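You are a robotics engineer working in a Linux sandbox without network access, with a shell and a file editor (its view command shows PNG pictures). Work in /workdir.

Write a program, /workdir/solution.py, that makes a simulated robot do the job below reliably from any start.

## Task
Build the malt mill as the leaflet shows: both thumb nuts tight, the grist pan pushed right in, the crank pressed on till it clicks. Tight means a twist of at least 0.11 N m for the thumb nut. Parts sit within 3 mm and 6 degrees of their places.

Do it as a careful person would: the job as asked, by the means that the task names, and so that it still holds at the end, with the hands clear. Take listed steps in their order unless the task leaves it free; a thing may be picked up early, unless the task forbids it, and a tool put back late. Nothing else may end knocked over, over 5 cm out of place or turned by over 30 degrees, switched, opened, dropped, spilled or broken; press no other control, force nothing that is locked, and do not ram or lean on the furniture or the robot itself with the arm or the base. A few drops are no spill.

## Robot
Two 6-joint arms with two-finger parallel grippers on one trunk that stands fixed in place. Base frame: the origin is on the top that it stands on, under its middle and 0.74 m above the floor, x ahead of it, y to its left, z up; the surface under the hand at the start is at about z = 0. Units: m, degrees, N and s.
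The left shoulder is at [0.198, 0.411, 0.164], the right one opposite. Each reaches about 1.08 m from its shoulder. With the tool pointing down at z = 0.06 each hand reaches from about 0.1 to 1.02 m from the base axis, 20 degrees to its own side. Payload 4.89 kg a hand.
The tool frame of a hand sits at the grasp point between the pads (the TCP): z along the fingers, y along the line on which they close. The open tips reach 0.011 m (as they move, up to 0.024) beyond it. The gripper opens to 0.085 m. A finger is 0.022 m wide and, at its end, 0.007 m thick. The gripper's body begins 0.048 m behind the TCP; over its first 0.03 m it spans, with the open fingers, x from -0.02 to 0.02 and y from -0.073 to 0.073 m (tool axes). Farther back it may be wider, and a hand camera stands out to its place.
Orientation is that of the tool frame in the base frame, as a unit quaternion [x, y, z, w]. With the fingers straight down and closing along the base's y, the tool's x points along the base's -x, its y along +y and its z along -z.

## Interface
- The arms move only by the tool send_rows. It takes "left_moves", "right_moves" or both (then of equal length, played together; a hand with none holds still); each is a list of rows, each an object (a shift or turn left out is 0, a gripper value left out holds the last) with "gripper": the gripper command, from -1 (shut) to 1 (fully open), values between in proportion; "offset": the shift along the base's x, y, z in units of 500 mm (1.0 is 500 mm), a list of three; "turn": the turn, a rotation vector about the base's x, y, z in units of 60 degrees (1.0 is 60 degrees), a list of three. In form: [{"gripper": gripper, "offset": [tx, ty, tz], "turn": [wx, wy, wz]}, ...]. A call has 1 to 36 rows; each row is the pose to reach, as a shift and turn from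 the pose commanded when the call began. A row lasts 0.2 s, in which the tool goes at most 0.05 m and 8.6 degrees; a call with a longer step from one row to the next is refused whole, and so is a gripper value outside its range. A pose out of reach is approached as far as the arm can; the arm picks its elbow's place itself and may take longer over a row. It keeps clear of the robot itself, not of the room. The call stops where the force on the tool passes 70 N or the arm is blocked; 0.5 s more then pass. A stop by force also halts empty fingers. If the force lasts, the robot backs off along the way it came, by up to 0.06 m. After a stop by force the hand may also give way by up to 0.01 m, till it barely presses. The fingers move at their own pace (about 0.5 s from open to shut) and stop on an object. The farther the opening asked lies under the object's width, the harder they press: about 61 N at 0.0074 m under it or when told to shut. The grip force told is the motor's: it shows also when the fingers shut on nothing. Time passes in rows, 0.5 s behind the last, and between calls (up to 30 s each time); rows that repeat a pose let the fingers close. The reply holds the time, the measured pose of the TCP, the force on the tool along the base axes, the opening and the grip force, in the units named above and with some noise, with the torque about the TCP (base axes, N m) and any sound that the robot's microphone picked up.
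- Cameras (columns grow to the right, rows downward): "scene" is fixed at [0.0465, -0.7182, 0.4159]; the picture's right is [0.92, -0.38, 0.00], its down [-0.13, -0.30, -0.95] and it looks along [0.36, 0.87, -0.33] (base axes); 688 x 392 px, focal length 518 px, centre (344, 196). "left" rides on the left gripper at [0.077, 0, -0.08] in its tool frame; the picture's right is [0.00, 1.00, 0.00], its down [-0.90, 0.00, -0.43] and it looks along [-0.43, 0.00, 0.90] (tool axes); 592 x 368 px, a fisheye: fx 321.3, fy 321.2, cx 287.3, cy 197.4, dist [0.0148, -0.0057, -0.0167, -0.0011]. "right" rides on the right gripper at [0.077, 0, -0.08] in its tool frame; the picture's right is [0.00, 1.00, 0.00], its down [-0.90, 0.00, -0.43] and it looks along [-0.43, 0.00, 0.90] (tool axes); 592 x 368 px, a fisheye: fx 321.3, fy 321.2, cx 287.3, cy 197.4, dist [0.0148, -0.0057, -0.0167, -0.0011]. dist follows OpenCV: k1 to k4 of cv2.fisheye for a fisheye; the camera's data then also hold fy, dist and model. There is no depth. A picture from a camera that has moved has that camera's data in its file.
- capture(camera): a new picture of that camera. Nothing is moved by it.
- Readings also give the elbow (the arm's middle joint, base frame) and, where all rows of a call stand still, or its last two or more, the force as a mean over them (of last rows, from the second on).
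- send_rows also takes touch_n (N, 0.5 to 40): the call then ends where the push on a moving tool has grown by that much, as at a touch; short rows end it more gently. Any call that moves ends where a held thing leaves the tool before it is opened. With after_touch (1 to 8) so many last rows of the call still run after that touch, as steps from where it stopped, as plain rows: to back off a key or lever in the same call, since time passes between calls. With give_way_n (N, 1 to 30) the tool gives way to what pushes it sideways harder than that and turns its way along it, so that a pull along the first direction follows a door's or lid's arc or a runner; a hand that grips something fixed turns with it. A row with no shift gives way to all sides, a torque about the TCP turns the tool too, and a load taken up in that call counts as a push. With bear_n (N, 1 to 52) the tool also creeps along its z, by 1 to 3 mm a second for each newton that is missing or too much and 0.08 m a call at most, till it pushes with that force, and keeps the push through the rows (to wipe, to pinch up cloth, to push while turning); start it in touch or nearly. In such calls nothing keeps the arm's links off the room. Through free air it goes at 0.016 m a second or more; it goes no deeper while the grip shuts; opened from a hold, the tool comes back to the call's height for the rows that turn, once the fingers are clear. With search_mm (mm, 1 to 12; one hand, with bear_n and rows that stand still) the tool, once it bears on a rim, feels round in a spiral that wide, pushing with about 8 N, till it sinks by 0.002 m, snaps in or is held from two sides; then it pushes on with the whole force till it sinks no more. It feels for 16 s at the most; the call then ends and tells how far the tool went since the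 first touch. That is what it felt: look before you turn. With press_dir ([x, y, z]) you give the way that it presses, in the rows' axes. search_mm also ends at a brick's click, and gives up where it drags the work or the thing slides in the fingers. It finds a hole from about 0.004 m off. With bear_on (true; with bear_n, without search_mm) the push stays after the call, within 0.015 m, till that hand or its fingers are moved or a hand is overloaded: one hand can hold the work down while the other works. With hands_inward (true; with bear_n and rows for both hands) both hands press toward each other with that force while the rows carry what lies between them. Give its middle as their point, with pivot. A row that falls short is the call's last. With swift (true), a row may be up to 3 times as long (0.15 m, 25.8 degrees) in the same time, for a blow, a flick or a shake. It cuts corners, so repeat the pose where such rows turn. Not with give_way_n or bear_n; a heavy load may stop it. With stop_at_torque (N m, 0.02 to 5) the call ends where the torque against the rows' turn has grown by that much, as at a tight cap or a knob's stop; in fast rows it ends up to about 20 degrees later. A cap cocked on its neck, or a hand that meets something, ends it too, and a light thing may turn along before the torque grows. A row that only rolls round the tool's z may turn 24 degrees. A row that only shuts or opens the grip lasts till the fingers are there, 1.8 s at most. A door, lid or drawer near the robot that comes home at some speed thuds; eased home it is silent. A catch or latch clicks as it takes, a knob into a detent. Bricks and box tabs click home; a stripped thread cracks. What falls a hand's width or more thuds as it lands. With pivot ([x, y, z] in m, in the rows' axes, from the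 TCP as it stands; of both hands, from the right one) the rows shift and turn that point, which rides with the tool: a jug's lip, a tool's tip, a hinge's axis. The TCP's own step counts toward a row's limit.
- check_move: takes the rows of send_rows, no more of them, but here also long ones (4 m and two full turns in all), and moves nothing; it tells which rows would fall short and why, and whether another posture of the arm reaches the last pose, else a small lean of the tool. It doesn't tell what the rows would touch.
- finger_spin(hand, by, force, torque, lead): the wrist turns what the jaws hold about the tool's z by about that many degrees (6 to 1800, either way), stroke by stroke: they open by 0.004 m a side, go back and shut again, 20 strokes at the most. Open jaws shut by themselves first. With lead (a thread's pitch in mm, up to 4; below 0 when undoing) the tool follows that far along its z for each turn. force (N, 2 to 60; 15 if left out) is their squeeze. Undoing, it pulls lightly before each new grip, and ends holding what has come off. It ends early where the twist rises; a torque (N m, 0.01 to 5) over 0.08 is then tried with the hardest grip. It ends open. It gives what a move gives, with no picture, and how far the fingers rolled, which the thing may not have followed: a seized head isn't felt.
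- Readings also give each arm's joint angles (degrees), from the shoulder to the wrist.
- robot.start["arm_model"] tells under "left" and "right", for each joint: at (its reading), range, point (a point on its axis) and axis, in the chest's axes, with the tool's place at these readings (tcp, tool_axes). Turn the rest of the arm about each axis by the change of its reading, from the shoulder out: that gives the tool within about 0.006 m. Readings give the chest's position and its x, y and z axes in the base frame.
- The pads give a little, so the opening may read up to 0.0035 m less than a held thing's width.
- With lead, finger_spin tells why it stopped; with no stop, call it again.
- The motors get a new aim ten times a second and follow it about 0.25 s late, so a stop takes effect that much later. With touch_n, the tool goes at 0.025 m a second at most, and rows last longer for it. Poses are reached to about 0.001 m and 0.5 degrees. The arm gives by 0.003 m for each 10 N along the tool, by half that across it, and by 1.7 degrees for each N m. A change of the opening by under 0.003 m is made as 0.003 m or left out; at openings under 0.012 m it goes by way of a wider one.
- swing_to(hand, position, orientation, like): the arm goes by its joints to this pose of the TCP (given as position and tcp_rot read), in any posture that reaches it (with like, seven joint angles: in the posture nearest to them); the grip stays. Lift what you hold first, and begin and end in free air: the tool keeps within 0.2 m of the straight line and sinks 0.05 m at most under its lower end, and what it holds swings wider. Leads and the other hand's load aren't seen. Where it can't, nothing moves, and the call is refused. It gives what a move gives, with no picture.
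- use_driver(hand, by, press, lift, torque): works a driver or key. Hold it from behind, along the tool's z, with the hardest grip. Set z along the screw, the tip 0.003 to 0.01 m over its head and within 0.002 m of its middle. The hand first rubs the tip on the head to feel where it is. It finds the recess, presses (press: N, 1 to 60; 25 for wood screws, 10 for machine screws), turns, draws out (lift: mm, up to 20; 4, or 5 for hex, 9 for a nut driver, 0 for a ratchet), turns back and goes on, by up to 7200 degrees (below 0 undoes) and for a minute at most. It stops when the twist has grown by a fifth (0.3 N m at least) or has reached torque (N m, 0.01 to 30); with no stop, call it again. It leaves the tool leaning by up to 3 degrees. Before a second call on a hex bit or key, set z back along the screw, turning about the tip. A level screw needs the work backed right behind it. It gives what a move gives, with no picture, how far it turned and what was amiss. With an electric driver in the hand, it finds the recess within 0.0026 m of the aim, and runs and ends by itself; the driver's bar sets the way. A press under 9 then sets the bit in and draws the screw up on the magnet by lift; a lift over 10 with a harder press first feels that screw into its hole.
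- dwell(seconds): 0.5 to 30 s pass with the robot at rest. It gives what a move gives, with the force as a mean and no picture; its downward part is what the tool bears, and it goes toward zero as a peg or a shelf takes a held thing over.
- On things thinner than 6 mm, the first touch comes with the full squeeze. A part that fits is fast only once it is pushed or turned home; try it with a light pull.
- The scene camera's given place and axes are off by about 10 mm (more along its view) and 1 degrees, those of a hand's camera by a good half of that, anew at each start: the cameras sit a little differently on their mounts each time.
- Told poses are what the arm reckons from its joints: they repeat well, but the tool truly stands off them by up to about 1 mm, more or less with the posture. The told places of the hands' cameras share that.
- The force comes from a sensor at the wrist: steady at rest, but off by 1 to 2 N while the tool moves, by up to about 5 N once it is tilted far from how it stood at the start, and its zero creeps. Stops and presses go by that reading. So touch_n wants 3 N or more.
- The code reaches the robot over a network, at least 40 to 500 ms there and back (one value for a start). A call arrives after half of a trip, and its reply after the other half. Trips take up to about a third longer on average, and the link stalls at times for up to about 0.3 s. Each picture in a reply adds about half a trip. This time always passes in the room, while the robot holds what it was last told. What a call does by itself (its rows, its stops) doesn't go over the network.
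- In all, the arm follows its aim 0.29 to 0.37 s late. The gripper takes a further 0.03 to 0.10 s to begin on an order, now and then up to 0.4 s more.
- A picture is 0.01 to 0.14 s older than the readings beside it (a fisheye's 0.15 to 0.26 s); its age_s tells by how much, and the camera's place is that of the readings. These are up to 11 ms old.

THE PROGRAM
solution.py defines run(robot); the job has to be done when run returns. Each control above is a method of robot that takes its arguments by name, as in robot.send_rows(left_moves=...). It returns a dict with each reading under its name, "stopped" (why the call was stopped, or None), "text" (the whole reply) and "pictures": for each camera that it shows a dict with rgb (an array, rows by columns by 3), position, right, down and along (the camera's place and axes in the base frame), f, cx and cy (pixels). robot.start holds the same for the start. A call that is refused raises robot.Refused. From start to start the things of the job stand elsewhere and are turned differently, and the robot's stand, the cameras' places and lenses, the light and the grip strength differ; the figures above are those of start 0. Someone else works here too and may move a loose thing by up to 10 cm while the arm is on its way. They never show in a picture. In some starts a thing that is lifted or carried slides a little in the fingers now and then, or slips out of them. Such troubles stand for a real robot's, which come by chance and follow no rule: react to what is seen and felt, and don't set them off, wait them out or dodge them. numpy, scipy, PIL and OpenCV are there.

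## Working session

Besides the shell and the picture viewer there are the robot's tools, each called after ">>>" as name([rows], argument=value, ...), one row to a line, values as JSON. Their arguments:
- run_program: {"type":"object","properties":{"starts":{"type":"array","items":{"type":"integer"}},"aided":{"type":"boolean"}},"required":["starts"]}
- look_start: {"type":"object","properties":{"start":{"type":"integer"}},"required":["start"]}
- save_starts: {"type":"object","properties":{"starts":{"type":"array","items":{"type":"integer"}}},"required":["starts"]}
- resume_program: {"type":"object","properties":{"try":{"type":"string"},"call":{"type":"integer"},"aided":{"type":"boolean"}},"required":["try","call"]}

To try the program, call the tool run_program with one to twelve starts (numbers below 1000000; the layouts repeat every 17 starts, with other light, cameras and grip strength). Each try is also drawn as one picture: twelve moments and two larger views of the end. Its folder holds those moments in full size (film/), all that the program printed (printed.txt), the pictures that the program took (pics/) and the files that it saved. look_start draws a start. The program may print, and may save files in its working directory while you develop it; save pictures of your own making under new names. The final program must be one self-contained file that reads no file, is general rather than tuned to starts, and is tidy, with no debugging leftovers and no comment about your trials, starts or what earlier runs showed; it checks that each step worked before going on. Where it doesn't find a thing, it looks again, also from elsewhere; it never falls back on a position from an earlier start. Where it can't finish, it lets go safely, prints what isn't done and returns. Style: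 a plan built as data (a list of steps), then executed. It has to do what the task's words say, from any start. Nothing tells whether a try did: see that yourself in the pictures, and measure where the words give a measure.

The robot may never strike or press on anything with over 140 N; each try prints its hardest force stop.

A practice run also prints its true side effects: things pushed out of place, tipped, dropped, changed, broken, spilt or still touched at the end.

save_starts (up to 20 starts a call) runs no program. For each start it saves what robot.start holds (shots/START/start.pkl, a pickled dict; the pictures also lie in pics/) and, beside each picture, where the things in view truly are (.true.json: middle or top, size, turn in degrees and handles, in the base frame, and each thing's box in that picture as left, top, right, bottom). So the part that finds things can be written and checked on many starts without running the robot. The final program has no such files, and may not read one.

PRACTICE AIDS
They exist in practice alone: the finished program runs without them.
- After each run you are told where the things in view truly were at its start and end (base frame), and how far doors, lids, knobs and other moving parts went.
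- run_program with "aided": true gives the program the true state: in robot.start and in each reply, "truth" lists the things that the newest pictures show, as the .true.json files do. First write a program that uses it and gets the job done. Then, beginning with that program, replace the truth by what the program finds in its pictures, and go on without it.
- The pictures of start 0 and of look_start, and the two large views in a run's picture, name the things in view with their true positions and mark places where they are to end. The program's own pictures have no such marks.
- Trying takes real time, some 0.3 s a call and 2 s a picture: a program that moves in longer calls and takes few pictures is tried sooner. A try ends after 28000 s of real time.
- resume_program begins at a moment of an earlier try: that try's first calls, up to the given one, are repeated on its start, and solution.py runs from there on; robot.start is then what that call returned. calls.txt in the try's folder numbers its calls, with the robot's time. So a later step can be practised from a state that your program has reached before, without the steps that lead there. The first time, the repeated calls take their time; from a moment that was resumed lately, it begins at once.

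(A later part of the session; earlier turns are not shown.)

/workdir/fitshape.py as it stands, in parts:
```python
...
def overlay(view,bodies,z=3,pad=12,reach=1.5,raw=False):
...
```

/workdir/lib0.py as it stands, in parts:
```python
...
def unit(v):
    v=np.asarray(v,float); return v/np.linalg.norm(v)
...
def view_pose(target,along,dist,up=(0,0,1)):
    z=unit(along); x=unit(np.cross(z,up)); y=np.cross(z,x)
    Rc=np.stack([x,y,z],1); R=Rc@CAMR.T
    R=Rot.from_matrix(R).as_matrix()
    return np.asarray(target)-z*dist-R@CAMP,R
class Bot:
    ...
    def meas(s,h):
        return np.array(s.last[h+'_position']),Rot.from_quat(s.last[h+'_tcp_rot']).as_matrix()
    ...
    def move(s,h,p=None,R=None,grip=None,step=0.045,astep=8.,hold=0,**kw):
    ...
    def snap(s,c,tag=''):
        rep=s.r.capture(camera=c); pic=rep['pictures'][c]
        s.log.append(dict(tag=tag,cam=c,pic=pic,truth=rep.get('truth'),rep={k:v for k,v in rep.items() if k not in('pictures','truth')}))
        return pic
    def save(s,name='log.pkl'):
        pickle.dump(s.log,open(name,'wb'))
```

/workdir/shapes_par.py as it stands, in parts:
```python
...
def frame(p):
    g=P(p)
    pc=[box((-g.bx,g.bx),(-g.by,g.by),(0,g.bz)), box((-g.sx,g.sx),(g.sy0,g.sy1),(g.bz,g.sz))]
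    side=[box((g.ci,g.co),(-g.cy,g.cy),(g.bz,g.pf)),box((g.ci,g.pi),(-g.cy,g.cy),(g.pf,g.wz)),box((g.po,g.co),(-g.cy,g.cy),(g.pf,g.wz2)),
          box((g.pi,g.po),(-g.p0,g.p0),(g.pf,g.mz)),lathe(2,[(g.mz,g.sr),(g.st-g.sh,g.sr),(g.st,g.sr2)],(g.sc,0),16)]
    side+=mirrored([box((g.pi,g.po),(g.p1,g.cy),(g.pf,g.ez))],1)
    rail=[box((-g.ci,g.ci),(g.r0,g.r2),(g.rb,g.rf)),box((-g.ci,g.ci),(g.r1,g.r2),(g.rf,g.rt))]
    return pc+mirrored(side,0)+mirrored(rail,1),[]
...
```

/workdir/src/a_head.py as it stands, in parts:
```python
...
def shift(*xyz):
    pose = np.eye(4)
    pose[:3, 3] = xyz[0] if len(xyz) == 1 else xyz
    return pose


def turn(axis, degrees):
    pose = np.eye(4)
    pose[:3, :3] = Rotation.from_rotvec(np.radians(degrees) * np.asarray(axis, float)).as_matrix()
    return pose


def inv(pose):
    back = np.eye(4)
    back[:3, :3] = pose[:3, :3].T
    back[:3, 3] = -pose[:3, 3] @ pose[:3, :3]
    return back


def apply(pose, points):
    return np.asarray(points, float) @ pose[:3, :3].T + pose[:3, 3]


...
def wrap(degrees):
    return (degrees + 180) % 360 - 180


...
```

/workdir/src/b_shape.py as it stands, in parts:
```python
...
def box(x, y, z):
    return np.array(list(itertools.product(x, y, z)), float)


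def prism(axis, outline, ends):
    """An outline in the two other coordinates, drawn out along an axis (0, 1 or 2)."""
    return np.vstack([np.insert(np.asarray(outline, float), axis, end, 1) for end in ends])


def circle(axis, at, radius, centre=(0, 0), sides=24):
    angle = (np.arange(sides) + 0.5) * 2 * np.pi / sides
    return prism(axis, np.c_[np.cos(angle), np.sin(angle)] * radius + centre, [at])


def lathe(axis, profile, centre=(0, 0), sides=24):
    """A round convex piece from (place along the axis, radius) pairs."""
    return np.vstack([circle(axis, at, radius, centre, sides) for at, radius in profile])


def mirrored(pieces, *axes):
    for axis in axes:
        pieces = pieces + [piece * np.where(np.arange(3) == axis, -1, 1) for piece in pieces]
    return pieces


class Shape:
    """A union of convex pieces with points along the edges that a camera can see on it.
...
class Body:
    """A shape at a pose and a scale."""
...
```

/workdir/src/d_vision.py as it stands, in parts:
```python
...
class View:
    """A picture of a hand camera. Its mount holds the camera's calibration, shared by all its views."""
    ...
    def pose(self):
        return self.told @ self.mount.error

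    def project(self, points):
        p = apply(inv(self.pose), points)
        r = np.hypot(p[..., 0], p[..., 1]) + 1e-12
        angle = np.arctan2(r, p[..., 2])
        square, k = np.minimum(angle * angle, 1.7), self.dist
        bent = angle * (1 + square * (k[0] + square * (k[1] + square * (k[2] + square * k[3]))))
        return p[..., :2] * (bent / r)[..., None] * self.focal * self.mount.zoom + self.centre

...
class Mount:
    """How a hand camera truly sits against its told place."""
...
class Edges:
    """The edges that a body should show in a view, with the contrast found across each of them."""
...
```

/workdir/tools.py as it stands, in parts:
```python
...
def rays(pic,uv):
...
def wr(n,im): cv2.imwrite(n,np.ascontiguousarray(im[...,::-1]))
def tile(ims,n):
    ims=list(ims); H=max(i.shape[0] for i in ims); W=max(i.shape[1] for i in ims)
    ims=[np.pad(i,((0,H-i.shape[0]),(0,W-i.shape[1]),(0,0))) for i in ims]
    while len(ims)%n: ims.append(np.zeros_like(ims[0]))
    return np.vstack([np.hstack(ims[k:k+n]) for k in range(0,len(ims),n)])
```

View /workdir/v/a.png

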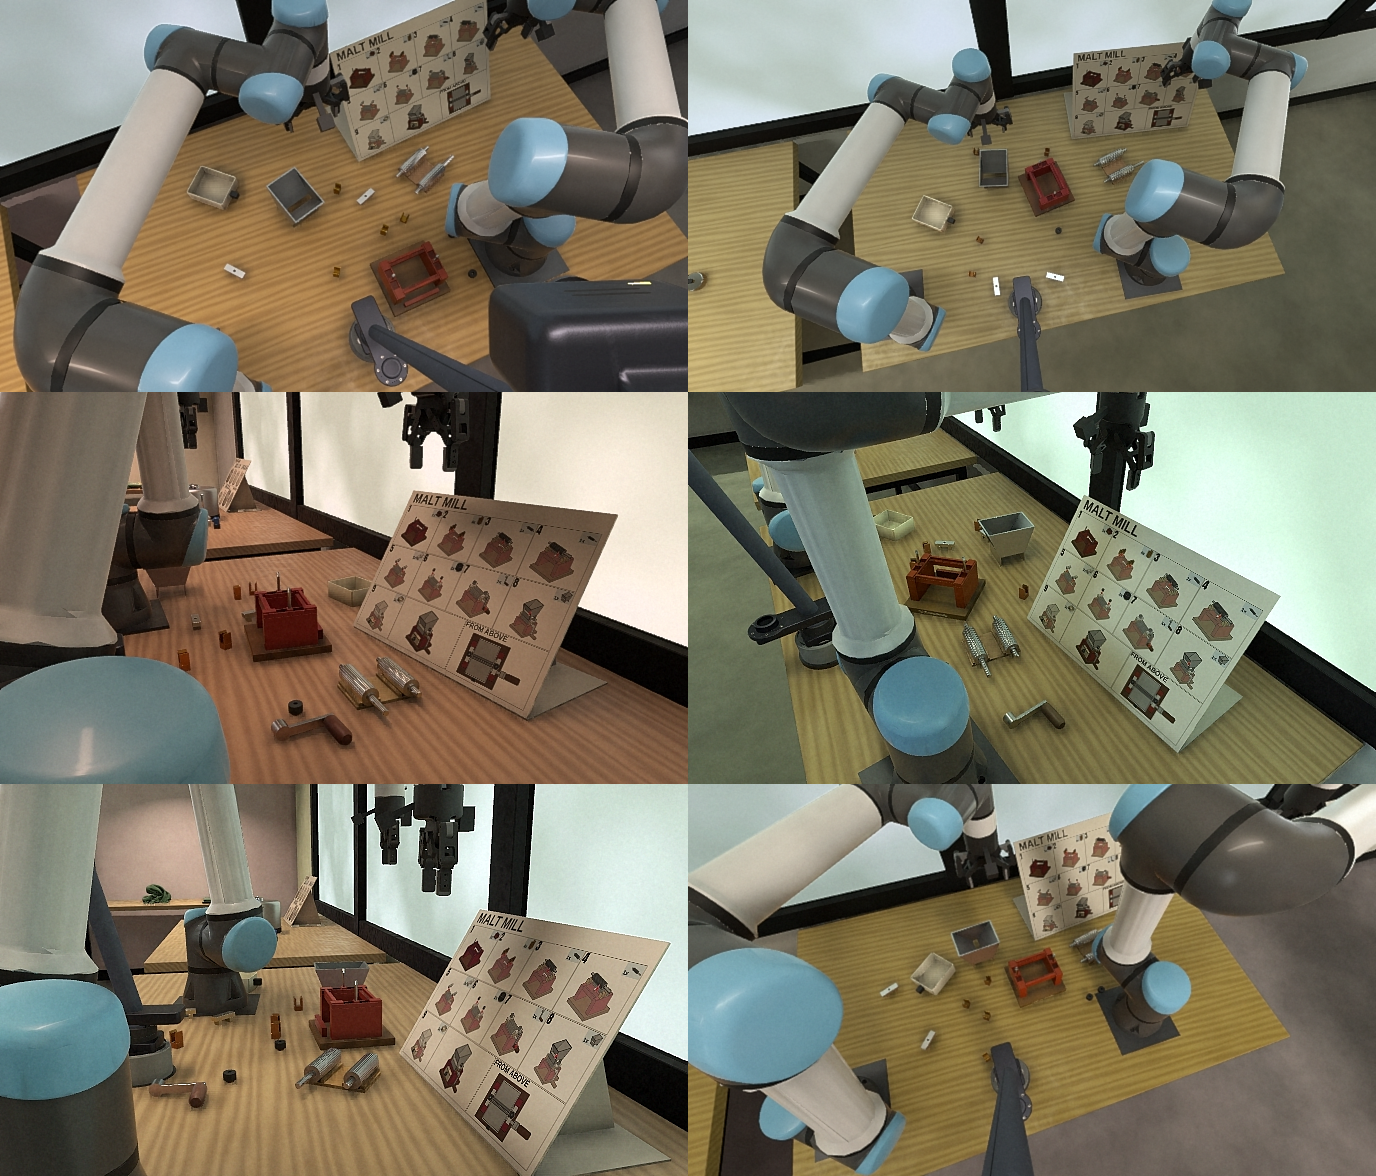

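```bash
cd /workdir; cat > src/c_parts.py <<'E'


# ---------------------------------------------------------------- the mill's parts

def frame_shape():
    cheek = [box((46.9, 68), (-48.5, 48.5), (16.4, 78)), box((46.9, 49.4), (-48.5, 48.5), (78, 85.2)),
             box((65.6, 68), (-48.5, 48.5), (78, 85.2)), box((49.4, 65.6), (-5.1, 5.1), (78, 88.2)),
             *mirrored([box((49.4, 65.6), (25.15, 48.5), (78, 88.2))], 1),
             lathe(2, [(88.2, 2.8), (126, 2.8), (127.4, 2)], (57.5, 0), 16)]
    rail = [box((-46.9, 46.9), (30.3, 42.9), (69.6, 81)), box((-46.9, 46.9), (37.2, 42.9), (81, 87.5))]
    base = [box((-77.5, 77.5), (-72.6, 72.6), (0, 16.4)), box((-46.3, 46.3), (54.8, 64), (16.4, 36))]
    return Shape(base + mirrored(cheek, 0) + mirrored(rail, 1), step=3.5)


def bearing_shape():
    prong = prism(0, [(5.4, 12.2), (9.7, 12.2), (9.7, 33.5), (7.6, 33.5), (5.4, 29.4)], (-7.7, 7.7))
    return Shape([box((-7.7, 7.7), (-9.7, 9.7), (0, 12.2))] + mirrored([prong], 1), step=1.5)


def roller_shape(shaft_end):
    return Shape([lathe(0, [(-43.9, 14.6), (43.9, 14.6)]), lathe(0, [(-48.2, 6.3), (48.2, 6.3)], sides=16),
                  lathe(0, [(-67, 4.1), (shaft_end, 4.1)], sides=16)], step=2.5)


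def bar_shape():
    return Shape([box((-7.8, 7.8), (-27.1, 27.1), (10.9, 20.4))] + mirrored([box((-7.8, 7.8), (10.7, 20), (0, 10.9))], 1),
                 [(circle(2, 20.4, 3.66, sides=12), Z), (circle(2, 10.9, 3.66, sides=12), -Z)], step=2.0)


def nut_shape():
    return Shape([lathe(2, [(0, 10.4), (16, 10.4)])],
                 [(circle(2, 16, 2.8, sides=12), Z), (circle(2, 0, 2.8, sides=12), -Z)], step=2.0)


def crank_shape():
    return Shape([lathe(0, [(0, 10.7), (20.4, 10.7)]), box((14.7, 19.9), (-6.35, 6.35), (-74.1, 0)),
                  lathe(0, [(19.9, 7.3), (24, 10.3), (68.9, 10.3), (73.1, 7.6)], (0, -66.5))], step=2.5)


def hopper_shape():
    side = prism(0, [(-35.7, 29), (35.7, 29), (64.3, 102), (-64.3, 102)], (42, 44.8))
    slope = prism(0, [(8, 31.6), (11.7, 31.6), (64.3, 102), (60.6, 102)], (-42, 42))
    return Shape(mirrored([side], 0) + mirrored([slope, box((-42, 42), (33, 35.7), (0, 32.6))], 1), step=4.0)


def pan_shape():
    corner = prism(2, [(43.3, 48), (41.1, 48), (38, 50.9), (38, 53.3), (41.8, 51.8)], (0, 41.4))
    return Shape([box((-41.1, 41.1), (-48, 48), (0, 3)), box((-6.9, 6.9), (-75, -53.3), (14.9, 33.4))]
                 + mirrored([box((41.1, 43.3), (-48, 48), (0, 41.4))], 0)
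                 + mirrored([box((-38, 38), (50.9, 53.3), (0, 41.4))], 1) + mirrored([corner], 0, 1), step=4.0)


SHAPES = {"frame": frame_shape(), "bearing": bearing_shape(), "idle roller": roller_shape(67),
          "drive roller": roller_shape(93), "keeper bar": bar_shape(), "thumb nut": nut_shape(),
          "crank": crank_shape(), "hopper": hopper_shape(), "pan": pan_shape()}
E
cat > src/e_arm.py <<'E'


# ---------------------------------------------------------------- the arms

UPPER_ARM, FOREARM, WRIST_SIDE, WRIST_OUT, WRIST_DOWN = 0.425, 0.392, 0.134, 0.1, 0.242
CAMERA = shift(0.0766, 0, -0.080) @ turn(Z, 90) @ turn(X, -25.5)
OPEN = 0.085


def tip_reach(gap):
    """How far the finger tips stand beyond the TCP at an opening."""
    return np.sqrt(0.0575 ** 2 - (gap / 2 - 0.0057) ** 2) - 0.033


def beads(a, b, radius, count):
    return np.c_[np.linspace(a, b, count), np.full(count, radius)]


def hand_spheres(gap):
    """Spheres (x, y, z, radius) that fill the gripper and its camera, in the tool frame."""
    y, tip = gap / 2, tip_reach(gap)
    knuckle = np.array([0.055 + 0.08 * gap, -0.064 - 0.27 * gap])
    side = [beads((x, y + 0.0038, tip - 0.003), (x, y + 0.0038, tip - 0.034), 0.0038, 6) for x in (-0.0078, 0, 0.0078)]
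    for x in (-1, 1):
        side += [beads((0.004 * x, y + 0.009, tip - 0.030), (0.004 * x, y + 0.024, tip - 0.051), 0.008, 3),
                 beads((0.012 * x, y + 0.008, tip - 0.045), (0.012 * x, 0.014, -0.075), 0.008, 4),
                 beads((0.004 * x, y + 0.026, tip - 0.053), (0.004 * x, *knuckle), 0.009, 4)]
    side = np.vstack(side)
    return np.vstack([side, side * [1, -1, 1, 1], beads((0, -0.025, -0.090), (0, 0.025, -0.090), 0.026, 3),
                      beads((0, 0, -0.112), (0, 0, -0.145), 0.042, 2),
                      beads((0.082, -0.008, -0.092), (0.082, 0.008, -0.092), 0.024, 2),
                      beads((0.070, 0, -0.110), (0.045, 0, -0.135), 0.020, 2)])


class Arm:
    """Kinematics of one arm. Joint vectors hold its six moving joints, in degrees."""

    def __init__(self, hand, start):
        model = start["arm_model"][hand]
        self.base = np.add(model["point"][0], start["chest position"])
        self.side = np.sign(model["axis"][0][2])
        self.limits = np.delete(np.array(model["range"]), 2, 0) + [3, -3]

    def chain(self, joints):
        q = np.radians(np.atleast_2d(joints))
        bearing, pitch = self.side * q[:, 0], q[:, 1] + q[:, 2] - q[:, 3]
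        out = np.c_[np.cos(bearing), np.sin(bearing), 0 * bearing]
        aside = self.side * np.cross(Z, out)

        def leaning(angle):
            return out * np.sin(angle)[:, None] + Z * np.cos(angle)[:, None]

        elbow = self.base + UPPER_ARM * leaning(q[:, 1])
        wrist = elbow + FOREARM * leaning(q[:, 1] + q[:, 2])
        centre = wrist + WRIST_SIDE * aside + WRIST_OUT * leaning(pitch + np.pi / 2)
        axes = (Rotation.from_euler("ZYX", np.c_[bearing, pitch, self.side * (np.pi / 2 - q[:, 4])])
                * Rotation.from_euler("z", -self.side * q[:, 5:])).as_matrix() @ DOWN[:3, :3]
        tool = np.tile(np.eye(4), (len(q), 1, 1))
        tool[:, :3, :3], tool[:, :3, 3] = axes, centre + WRIST_DOWN * axes[:, :, 2]
        return aside, elbow, wrist, centre, tool

    def tool(self, joints):
        return self.chain(joints)[-1]

    def solve(self, poses):
        """Joints for tool poses, elbow up and wrist outward; NaN where a pose is out of reach."""
        poses = np.reshape(poses, (-1, 4, 4))
        along = poses[:, :3, 2]
        centre = poses[:, :3, 3] - WRIST_DOWN * along - self.base
        with np.errstate(invalid="ignore"):
            bearing = (np.arctan2(centre[:, 1], centre[:, 0])
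                       - np.arcsin(self.side * WRIST_SIDE / np.hypot(centre[:, 0], centre[:, 1])))
            out = np.c_[np.cos(bearing), np.sin(bearing), 0 * bearing]
            left = np.cross(Z, out)
            roll = np.arcsin((along * left).sum(1))
            pitch = np.arctan2(-(along * out).sum(1), -along[:, 2])
            r = (centre * out).sum(1) - WRIST_OUT * np.cos(pitch)
            h = centre[:, 2] + WRIST_OUT * np.sin(pitch)
            bend = np.arccos((r * r + h * h - UPPER_ARM ** 2 - FOREARM ** 2) / (2 * UPPER_ARM * FOREARM))
            lift = np.arctan2(r, h) - np.arctan2(FOREARM * np.sin(bend), UPPER_ARM + FOREARM * np.cos(bend))
            ahead = out * np.cos(pitch)[:, None] - Z * np.sin(pitch)[:, None]
            spin = np.arctan2(-(poses[:, :3, 1] * ahead).sum(1), -(poses[:, :3, 0] * ahead).sum(1))
            q = np.degrees(np.c_[self.side * bearing, lift, bend, lift + bend - pitch,
                                 np.pi / 2 - self.side * roll, -self.side * spin])
            q[:, 0] = wrap(q[:, 0])
            good = ((q > self.limits[:, 0]) & (q < self.limits[:, 1])).all(1) & (abs(q[:, 4] - 90) < 72) & (q[:, 2] > 12)
        q[~good] = np.nan
        return q

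    def spheres(self, joints):
        """Centres (postures x spheres x 3) and radii of spheres that fill the links, and the tool poses."""
        aside, elbow, wrist, centre, tool = self.chain(joints)
        base = np.broadcast_to(self.base, elbow.shape)
        down = tool[:, :3, 2]
        links = [(base - 0.13 * Z, base + 0.005 * Z, 0.066, 4),
                 (base + 0.06 * aside, base + 0.15 * aside, 0.066, 3),
                 (base + 0.138 * aside, elbow + 0.138 * aside, 0.056, 10),
                 (elbow + 0.15 * aside, elbow + 0.02 * aside, 0.066, 3),
                 (elbow + 0.007 * aside, wrist + 0.007 * aside, 0.047, 10),
                 (wrist - 0.015 * aside, wrist + WRIST_SIDE * aside, 0.047, 5),
                 (1.2 * (wrist + WRIST_SIDE * aside) - 0.2 * centre, centre, 0.047, 4),
                 (centre - 0.02 * down, centre + 0.08 * down, 0.047, 4)]
        centres = np.concatenate([np.linspace(a, b, n, axis=1) for a, b, _, n in links], 1)
        return centres, np.concatenate([np.full(n, r) for _, _, r, n in links]), tool
E
cat > t1.py <<'E'
import pickle
for f in 'a_head b_shape c_parts d_vision e_arm'.split(): exec(open(f'src/{f}.py').read())
np.set_printoptions(suppress=True,precision=3)
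for i in (0,5,9):
    d=pickle.load(open(f'shots/{i}/start.pkl','rb'))
    for h in HANDS:
        a=Arm(h,d);q=np.delete(d[h+'_joint angles'],2);T=a.tool(q)[0]
        print(T[:3,3]-d[h+'_position'],a.solve(T)-q)
q=np.array([33.3, 3.8, 132.0, 169.6, 151.5, -88.6]);T=a.tool(q)[0];print(T[:3,3],Rotation.from_matrix(T[:3,:3]).as_quat(),a.solve(T))
a=Arm('left',d);print(a.solve(a.tool(q)))
print({k:len(s.points) for k,s in SHAPES.items()})
E
python3 t1.py
cat > ex3.py <<'E'
def run(robot):
    b=Bot(robot)
    def look(h,c,al,dist,tag):
        al=unit(al); p,R=view_pose(c,al,dist,up=(0,0,-1))
        p0,R0=b.cmd[h]
        rv=Rot.from_matrix(R@R0.T).as_rotvec()
        rep=b.move(h,p,R,hold=1)
        if 'out of reach' in rep['text']: print(tag,rep['text'][-500:]); b.cmd[h]=b.meas(h)
        b.snap(h,tag); b.log[-1]['last']={k:v for k,v in b.last.items() if k not in('pictures','truth')}
    b.move('left',[0.42,0.22,0.22],down(0))
    b.move('right',[0.42,-0.2,0.3],down(60))
    look('right',[0.42,0.22,0.28],[0,1,-0.45],0.27,'grip')
    b.move('left',None,down(90),grip=-0.6)
    look('right',[0.42,0.22,0.28],[0,1,-0.45],0.27,'grip')
    b.move('left',None,down(-90),grip=-0.6) if 0 else None
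    b.move('left',None,down(0),grip=1)
    b.move('left',[0.5,0.5,0.3],down(0))
    b.move('right',[0.3,-0.15,0.3],down(120))
    look('right',[0,0,0.1],[-0.4,1,-0.8],0.33,'mast')
    look('right',[0,0,0.1],[-1,0.7,-1],0.33,'mast')
    look('right',[0,0,0.3],[-0.6,1,-0.3],0.45,'mast')
    b.move('right',[0.3,0.0,0.3],down(120))
    look('right',[0.06,0.42,0.1],[-0.6,1,-0.7],0.4,'base')
    b.move('right',[0.35,-0.05,0.35],down(60))
    b.move('right',[0.35,-0.2,0.35],down(0))
    look('right',[0.65,-0.27,0.13],[1,0,-1.3],0.45,'leaf')
    look('right',[0.65,-0.27,0.13],[1,-1,-1.5],0.45,'leaf')
    b.save()
E
cat lib0.py ex3.py > solution.py
```

```text
[-0.001  0.     0.   ] [[ 0.  0.  0.  0. -0.  0.]]
[ 0. -0. -0.] [[-0.  0. -0.  0.  0.  0.]]
[-0.  0. -0.] [[-0.  0.  0.  0.  0. -0.]]
[-0.  0.  0.] [[-0.  0. -0.  0.  0.  0.]]
[ 0. -0. -0.] [[-0. -0.  0.  0.  0. -0.]]
[-0. -0.  0.] [[ 0.  0. -0.  0. -0. -0.]]
[ 0.478 -0.239  0.267] [ 0.647 -0.529  0.549  0.006] [[ 33.3   3.8 132.  169.6 151.5 -88.6]]
[[ 33.3   3.8 132.  169.6 151.5 -88.6]]
{'frame': 2176, 'bearing': 288, 'idle roller': 1320, 'drive roller': 1480, 'keeper bar': 292, 'thumb nut': 264, 'crank': 978, 'hopper': 952, 'pan': 708}
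```

>>> run_program(starts=[4])

```text
start 4: the program ran to its end; ended at 45 s after 25 calls; force stops 0; side effects: none; picture: runs/005_start4/film.png
truly, at the start (base frame, m): mill frame middle [0.356, 0.003, 0.055], turned -88.0 degrees; bronze bearing middle [0.251, 0.116, 0.007], turned 123.0 degrees; bronze bearing middle [0.246, 0.218, 0.007], turned 114.0 degrees; bronze bearing middle [0.233, -0.079, 0.007], turned -13.0 degrees; drive roller middle [0.414, -0.246, 0.011], turned -1.0 degrees; idle roller middle [0.484, -0.234, 0.011], turned 179.0 degrees; keeper bar middle [0.188, 0.035, 0.001], turned -171.0 degrees; keeper bar middle [0.333, 0.266, 0.001], turned -91.0 degrees; malt hopper middle [0.531, 0.145, 0.042], turned -125.0 degrees; grist pan middle [0.368, 0.436, 0.011], turned -94.0 degrees; thumb nut middle [0.151, -0.103, -0.001], turned 25.0 degrees; thumb nut middle [0.321, -0.15, -0.001], turned -18.0 degrees; mill crank middle [0.276, -0.33, 0.001], turned -16.0 degrees; leaflet middle [0.656, -0.267, 0.132], turned -91.0 degrees; roller cradle middle [0.449, -0.234, -0.004], turned -91.0 degrees
truly, at the end (base frame, m): mill frame middle [0.356, 0.003, 0.055], turned -88.0 degrees; bronze bearing middle [0.075, 0.288, 0.007], turned 21.0 degrees; bronze bearing middle [0.251, 0.116, 0.007], turned 123.0 degrees; bronze bearing middle [0.246, 0.218, 0.007], turned 114.0 degrees; bronze bearing middle [0.233, -0.079, 0.007], turned -13.0 degrees; drive roller middle [0.414, -0.246, 0.011], turned -1.0 degrees; idle roller middle [0.484, -0.234, 0.011], turned 179.0 degrees; keeper bar middle [0.188, 0.035, 0.001], turned -171.0 degrees; keeper bar middle [0.333, 0.266, 0.001], turned -91.0 degrees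; malt hopper middle [0.531, 0.145, 0.042], turned -125.0 degrees; grist pan middle [0.368, 0.436, 0.011], turned -94.0 degrees; thumb nut middle [0.151, -0.103, -0.001], turned 25.0 degrees; thumb nut middle [0.321, -0.15, -0.001], turned -18.0 degrees; mill crank middle [0.276, -0.33, 0.001], turned -16.0 degrees; leaflet middle [0.656, -0.267, 0.132], turned -91.0 degrees; roller cradle middle [0.449, -0.234, -0.004], turned -91.0 degrees
```

```bash
cd /workdir; cat > t2.py <<'E'
exec(open('fitshape.py').read())
for f in 'c_parts e_arm'.split(): exec(open(f'src/{f}.py').read())
L=pickle.load(open('runs/005_start4/log.pkl','rb'))
_,el,er=pickle.load(open('f2.pkl','rb'))
d=pickle.load(open('shots/4/start.pkl','rb'))
ims=[]
mast=Shape([lathe(2,[(-15,55),(80,55)],sides=12),box((-100,75),(-30,30),(70,105)),np.vstack([circle(2,100,25,(-30,0),8),circle(2,700,25,(-200,0),8)])])
for i,l in enumerate(L):
    v=View(l['pic'],Mount(er)); im=(255*(l['pic']['rgb']/255)**.55).astype(np.uint8); z=1.3;im=cv2.resize(im,None,fx=z,fy=z,interpolation=cv2.INTER_CUBIC)
    a=Arm('left',d);c,r,T=a.spheres(np.delete(l['last']['left_joint angles'],2))
    hs=hand_spheres(l['last']['left_finger_gap'])
    S=np.vstack([np.c_[c[0],r],np.c_[apply(T[0],hs[:,:3]),hs[:,3]]])
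    m=np.zeros(im.shape[:2],np.uint8)
    for s in S:
        dd=unit(s[:3]-v.pose[:3,3]);u=unit(np.cross(dd,Z));w=np.cross(dd,u);an=np.arange(20)*np.pi/10
        p=v.project(s[:3]+s[3]*(np.cos(an)[:,None]*u+np.sin(an)[:,None]*w))
        if dd@v.pose[:3,2]>.3: cv2.fillConvexPoly(m,(p*z).astype(np.int32),255)
    cv2.drawContours(im,cv2.findContours(m,cv2.RETR_LIST,cv2.CHAIN_APPROX_NONE)[0],-1,(255,0,0),1)
    if l['tag']=='mast':
        e=Edges(Body(mast,np.eye(4)),v,1)
        for p in e.pixels: cv2.circle(im,(int(p[0]*z),int(p[1]*z)),1,(0,255,0),-1)
    ims.append(im[::-1,::-1])
wr('v/a.png',tile(ims,2))
E
python3 t2.py
```

```text
(no output)
```

View /workdir/v/a.png

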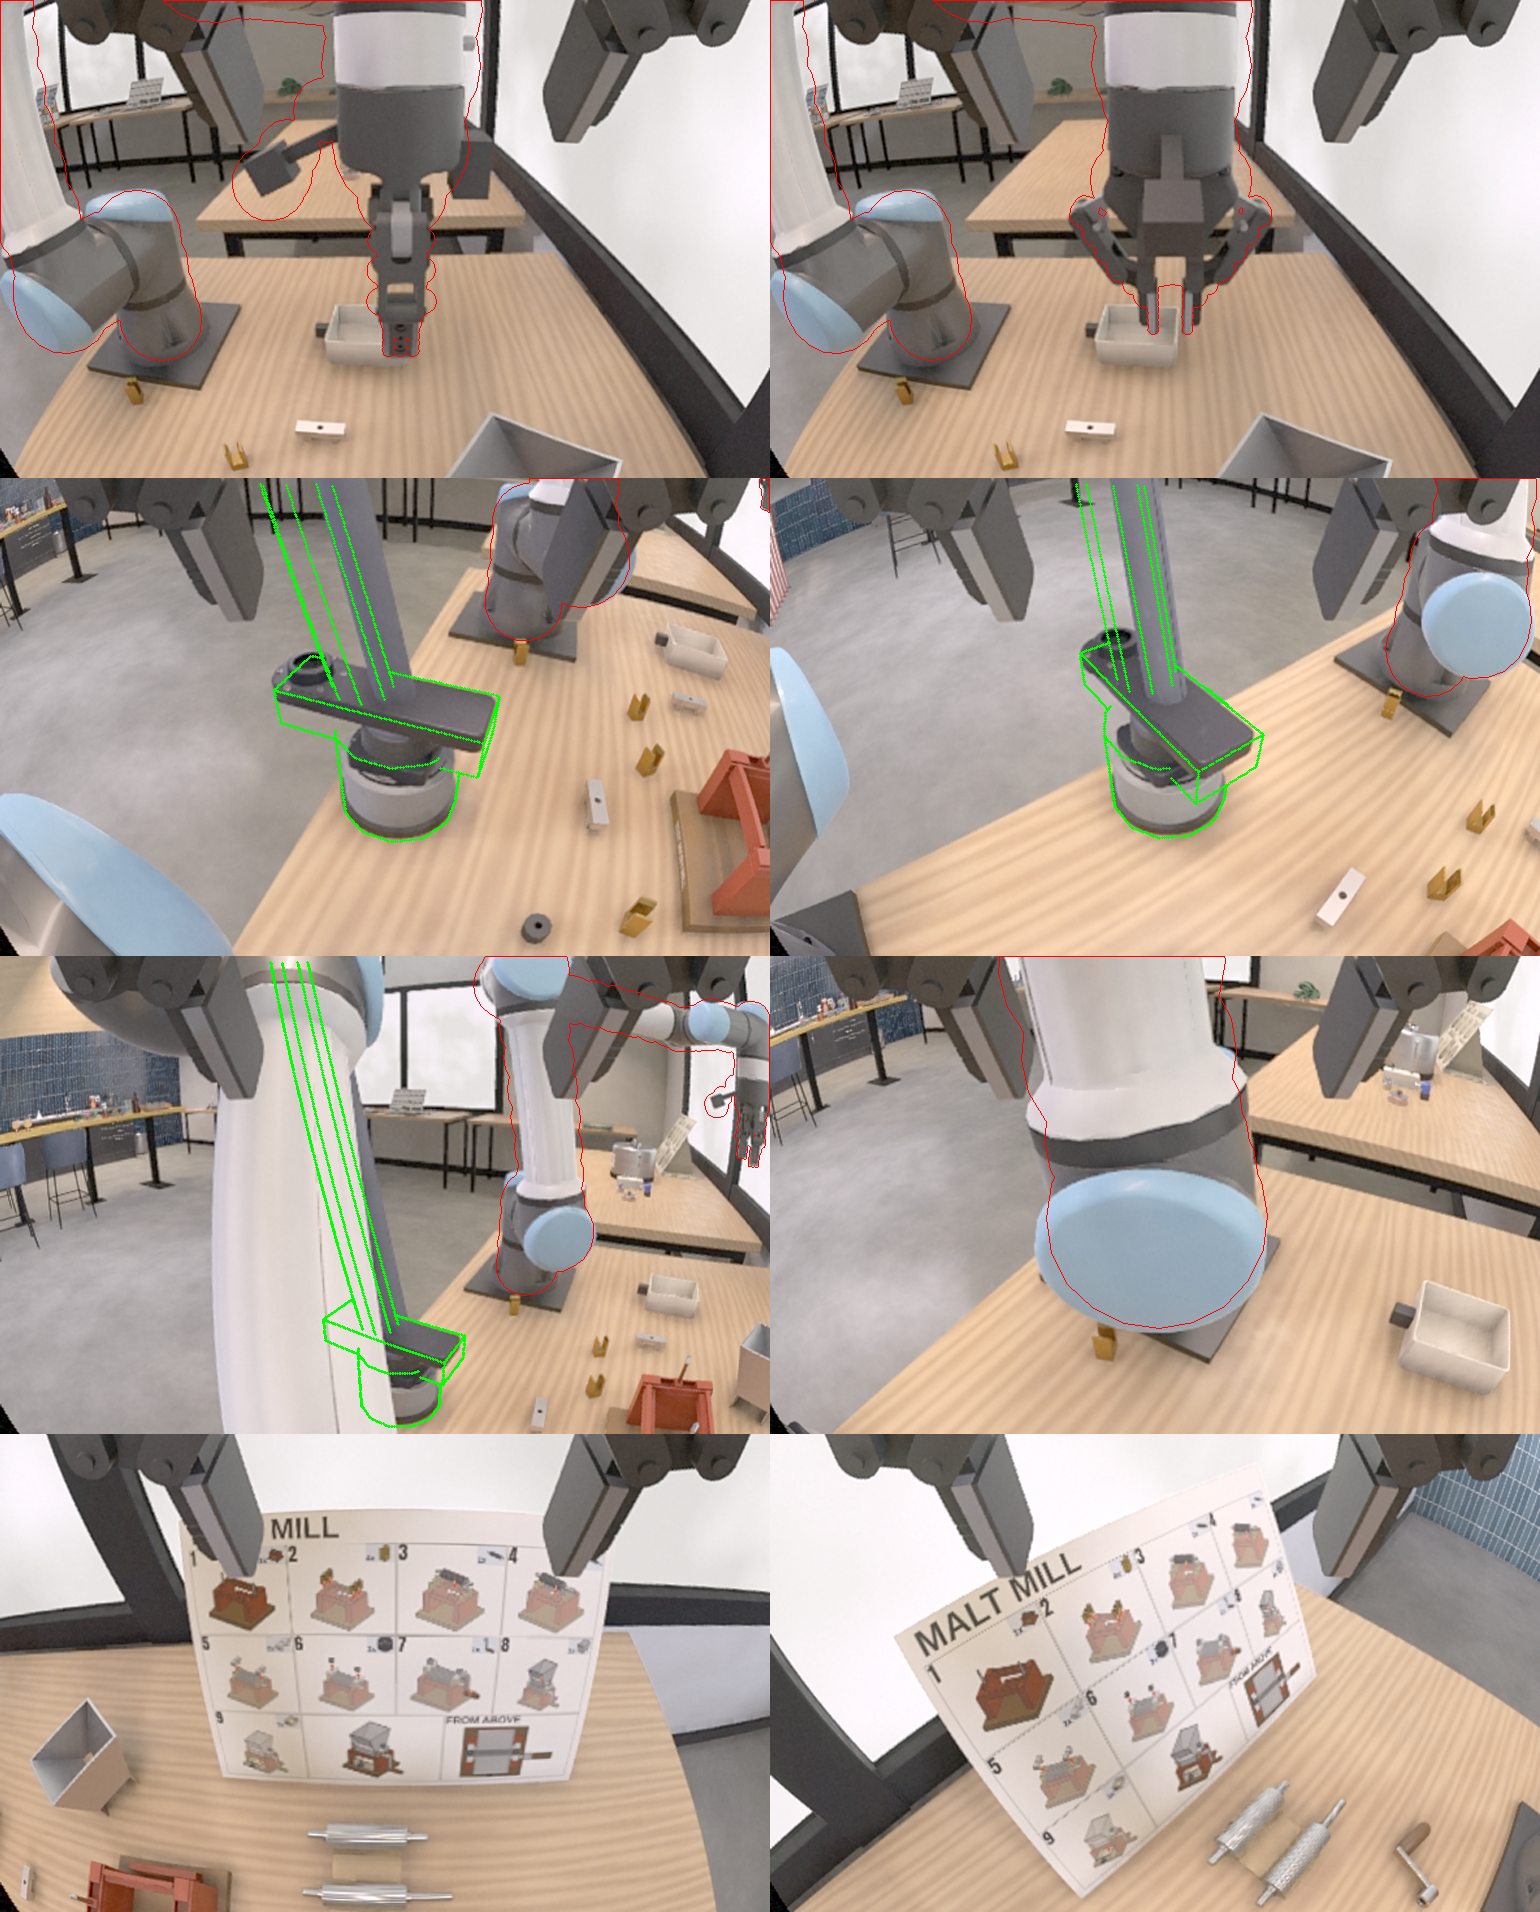

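```bash
cd /workdir; cat > t3.py <<'E'
exec(open('fitshape.py').read())
for f in 'c_parts e_arm'.split(): exec(open(f'src/{f}.py').read())
from tools import rays
L=pickle.load(open('runs/005_start4/log.pkl','rb'))
_,el,er=pickle.load(open('f2.pkl','rb'))
V=[View(l['pic'],Mount(er)) for l in L]
def ray(X_,Y_):
    i=int(X_//770)+2*int(Y_//478); u=591-(X_%770)/1.3; w=367-(Y_%478)/1.3
    v=V[i];r=rays(L[i]['pic'],[u,w])@v.told[:3,:3]@v.pose[:3,:3].T
    return v.pose[:3,3],r
def tri(n,*obs):
    A=np.zeros((3,3));b=np.zeros(3)
    for o in obs:
        c,r=ray(*o);M=np.eye(3)-np.outer(r,r);A+=M;b+=M@c
    P=np.linalg.solve(A,b);print(n,(P*1000).round(1));return P
def onz(n,z,*obs):
    for o in obs:
        c,r=ray(*o);print(n,((c+r*(z-c[2])/r[2])*1000).round(1))
onz('plate',0,(88,366),(202,383),(240,303),(450,632),(576,654),(1210,1355))
tri('plate',(202,383),(576,654),(1210,1355),(1452,730))
tri('pole',(392,690),(1163,690));tri('pole2',(360,540),(1140,540))
a=tri('leafBL',(222,1779),(1082,1897));b=tri('leafBR',(569,1780),(1316,1676));c=tri('leafTL',(178,1516),(894,1638))
tri('g1',(284,1636),(1078,1712));tri('g2',(396,1712),(1185,1713))
onz('table far',-.01,(5,1650),(175,1634),(630,1632),(540,250),(735,470))
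def fingers(p):
    g=type('P',(),p)
    return mirrored([prism(1,[(-g.x,g.t-37),(g.x,g.t-37),(g.x,g.t-g.c),(g.x-g.c,g.t),(-g.x+g.c,g.t),(-g.x,g.t-g.c)],(g.y,g.y+g.w))],1),[]
par=dict(x=11,t=11,c=.5,y=42.6,w=7.5)
sh=Shape(*fingers(par),1.5)
L3=pickle.load(open('runs/003_start4/log.pkl','rb'))
ims=[]
for i,e,off in((15,er,(.0765,.00025,-.0798)),(21,el,(.07665,-.0001,-.0804))):
    v=View(L3[i]['pic'],Mount(e));T=v.told@inv(shift(off)@turn(Z,90)@turn(X,-25.5))
    v.image=255*(np.clip(v.image,0,255)/255)**.7
    o=overlay(v,[Body(sh,T)],4,pad=25);ims.append(np.hstack([o[:,:480],o[:,-480:]]))
wr('v/a.png',tile(ims,2))
E
python3 t3.py
```

```text
plate [-39.3 322.7   0. ]
plate [163.  327.9   0. ]
plate [158.7 517.6   0. ]
plate [-38.4 323.5   0. ]
plate [160.7 336.    0. ]
plate [158.9 325.8   0. ]
plate [160.  327.    1.7]
pole [ -4.2  -1.1 109.3]
pole2 [-24.6  -5.1 226.8]
leafBL [552.3 -43.5  -1.4]
leafBR [ 549.5 -494.2   -5.4]
leafTL [716.6 -43.5 276. ]
g1 [ 648.7 -149.4  157.1]
g2 [ 619.1 -268.4   60.6]
table far [775.  601.2 -10. ]
table far [806.6 114.  -10. ]
table far [ 810.8 -684.2  -10. ]
table far [726.5 726.1 -10. ]
table far [828.4 134.7 -10. ]
```

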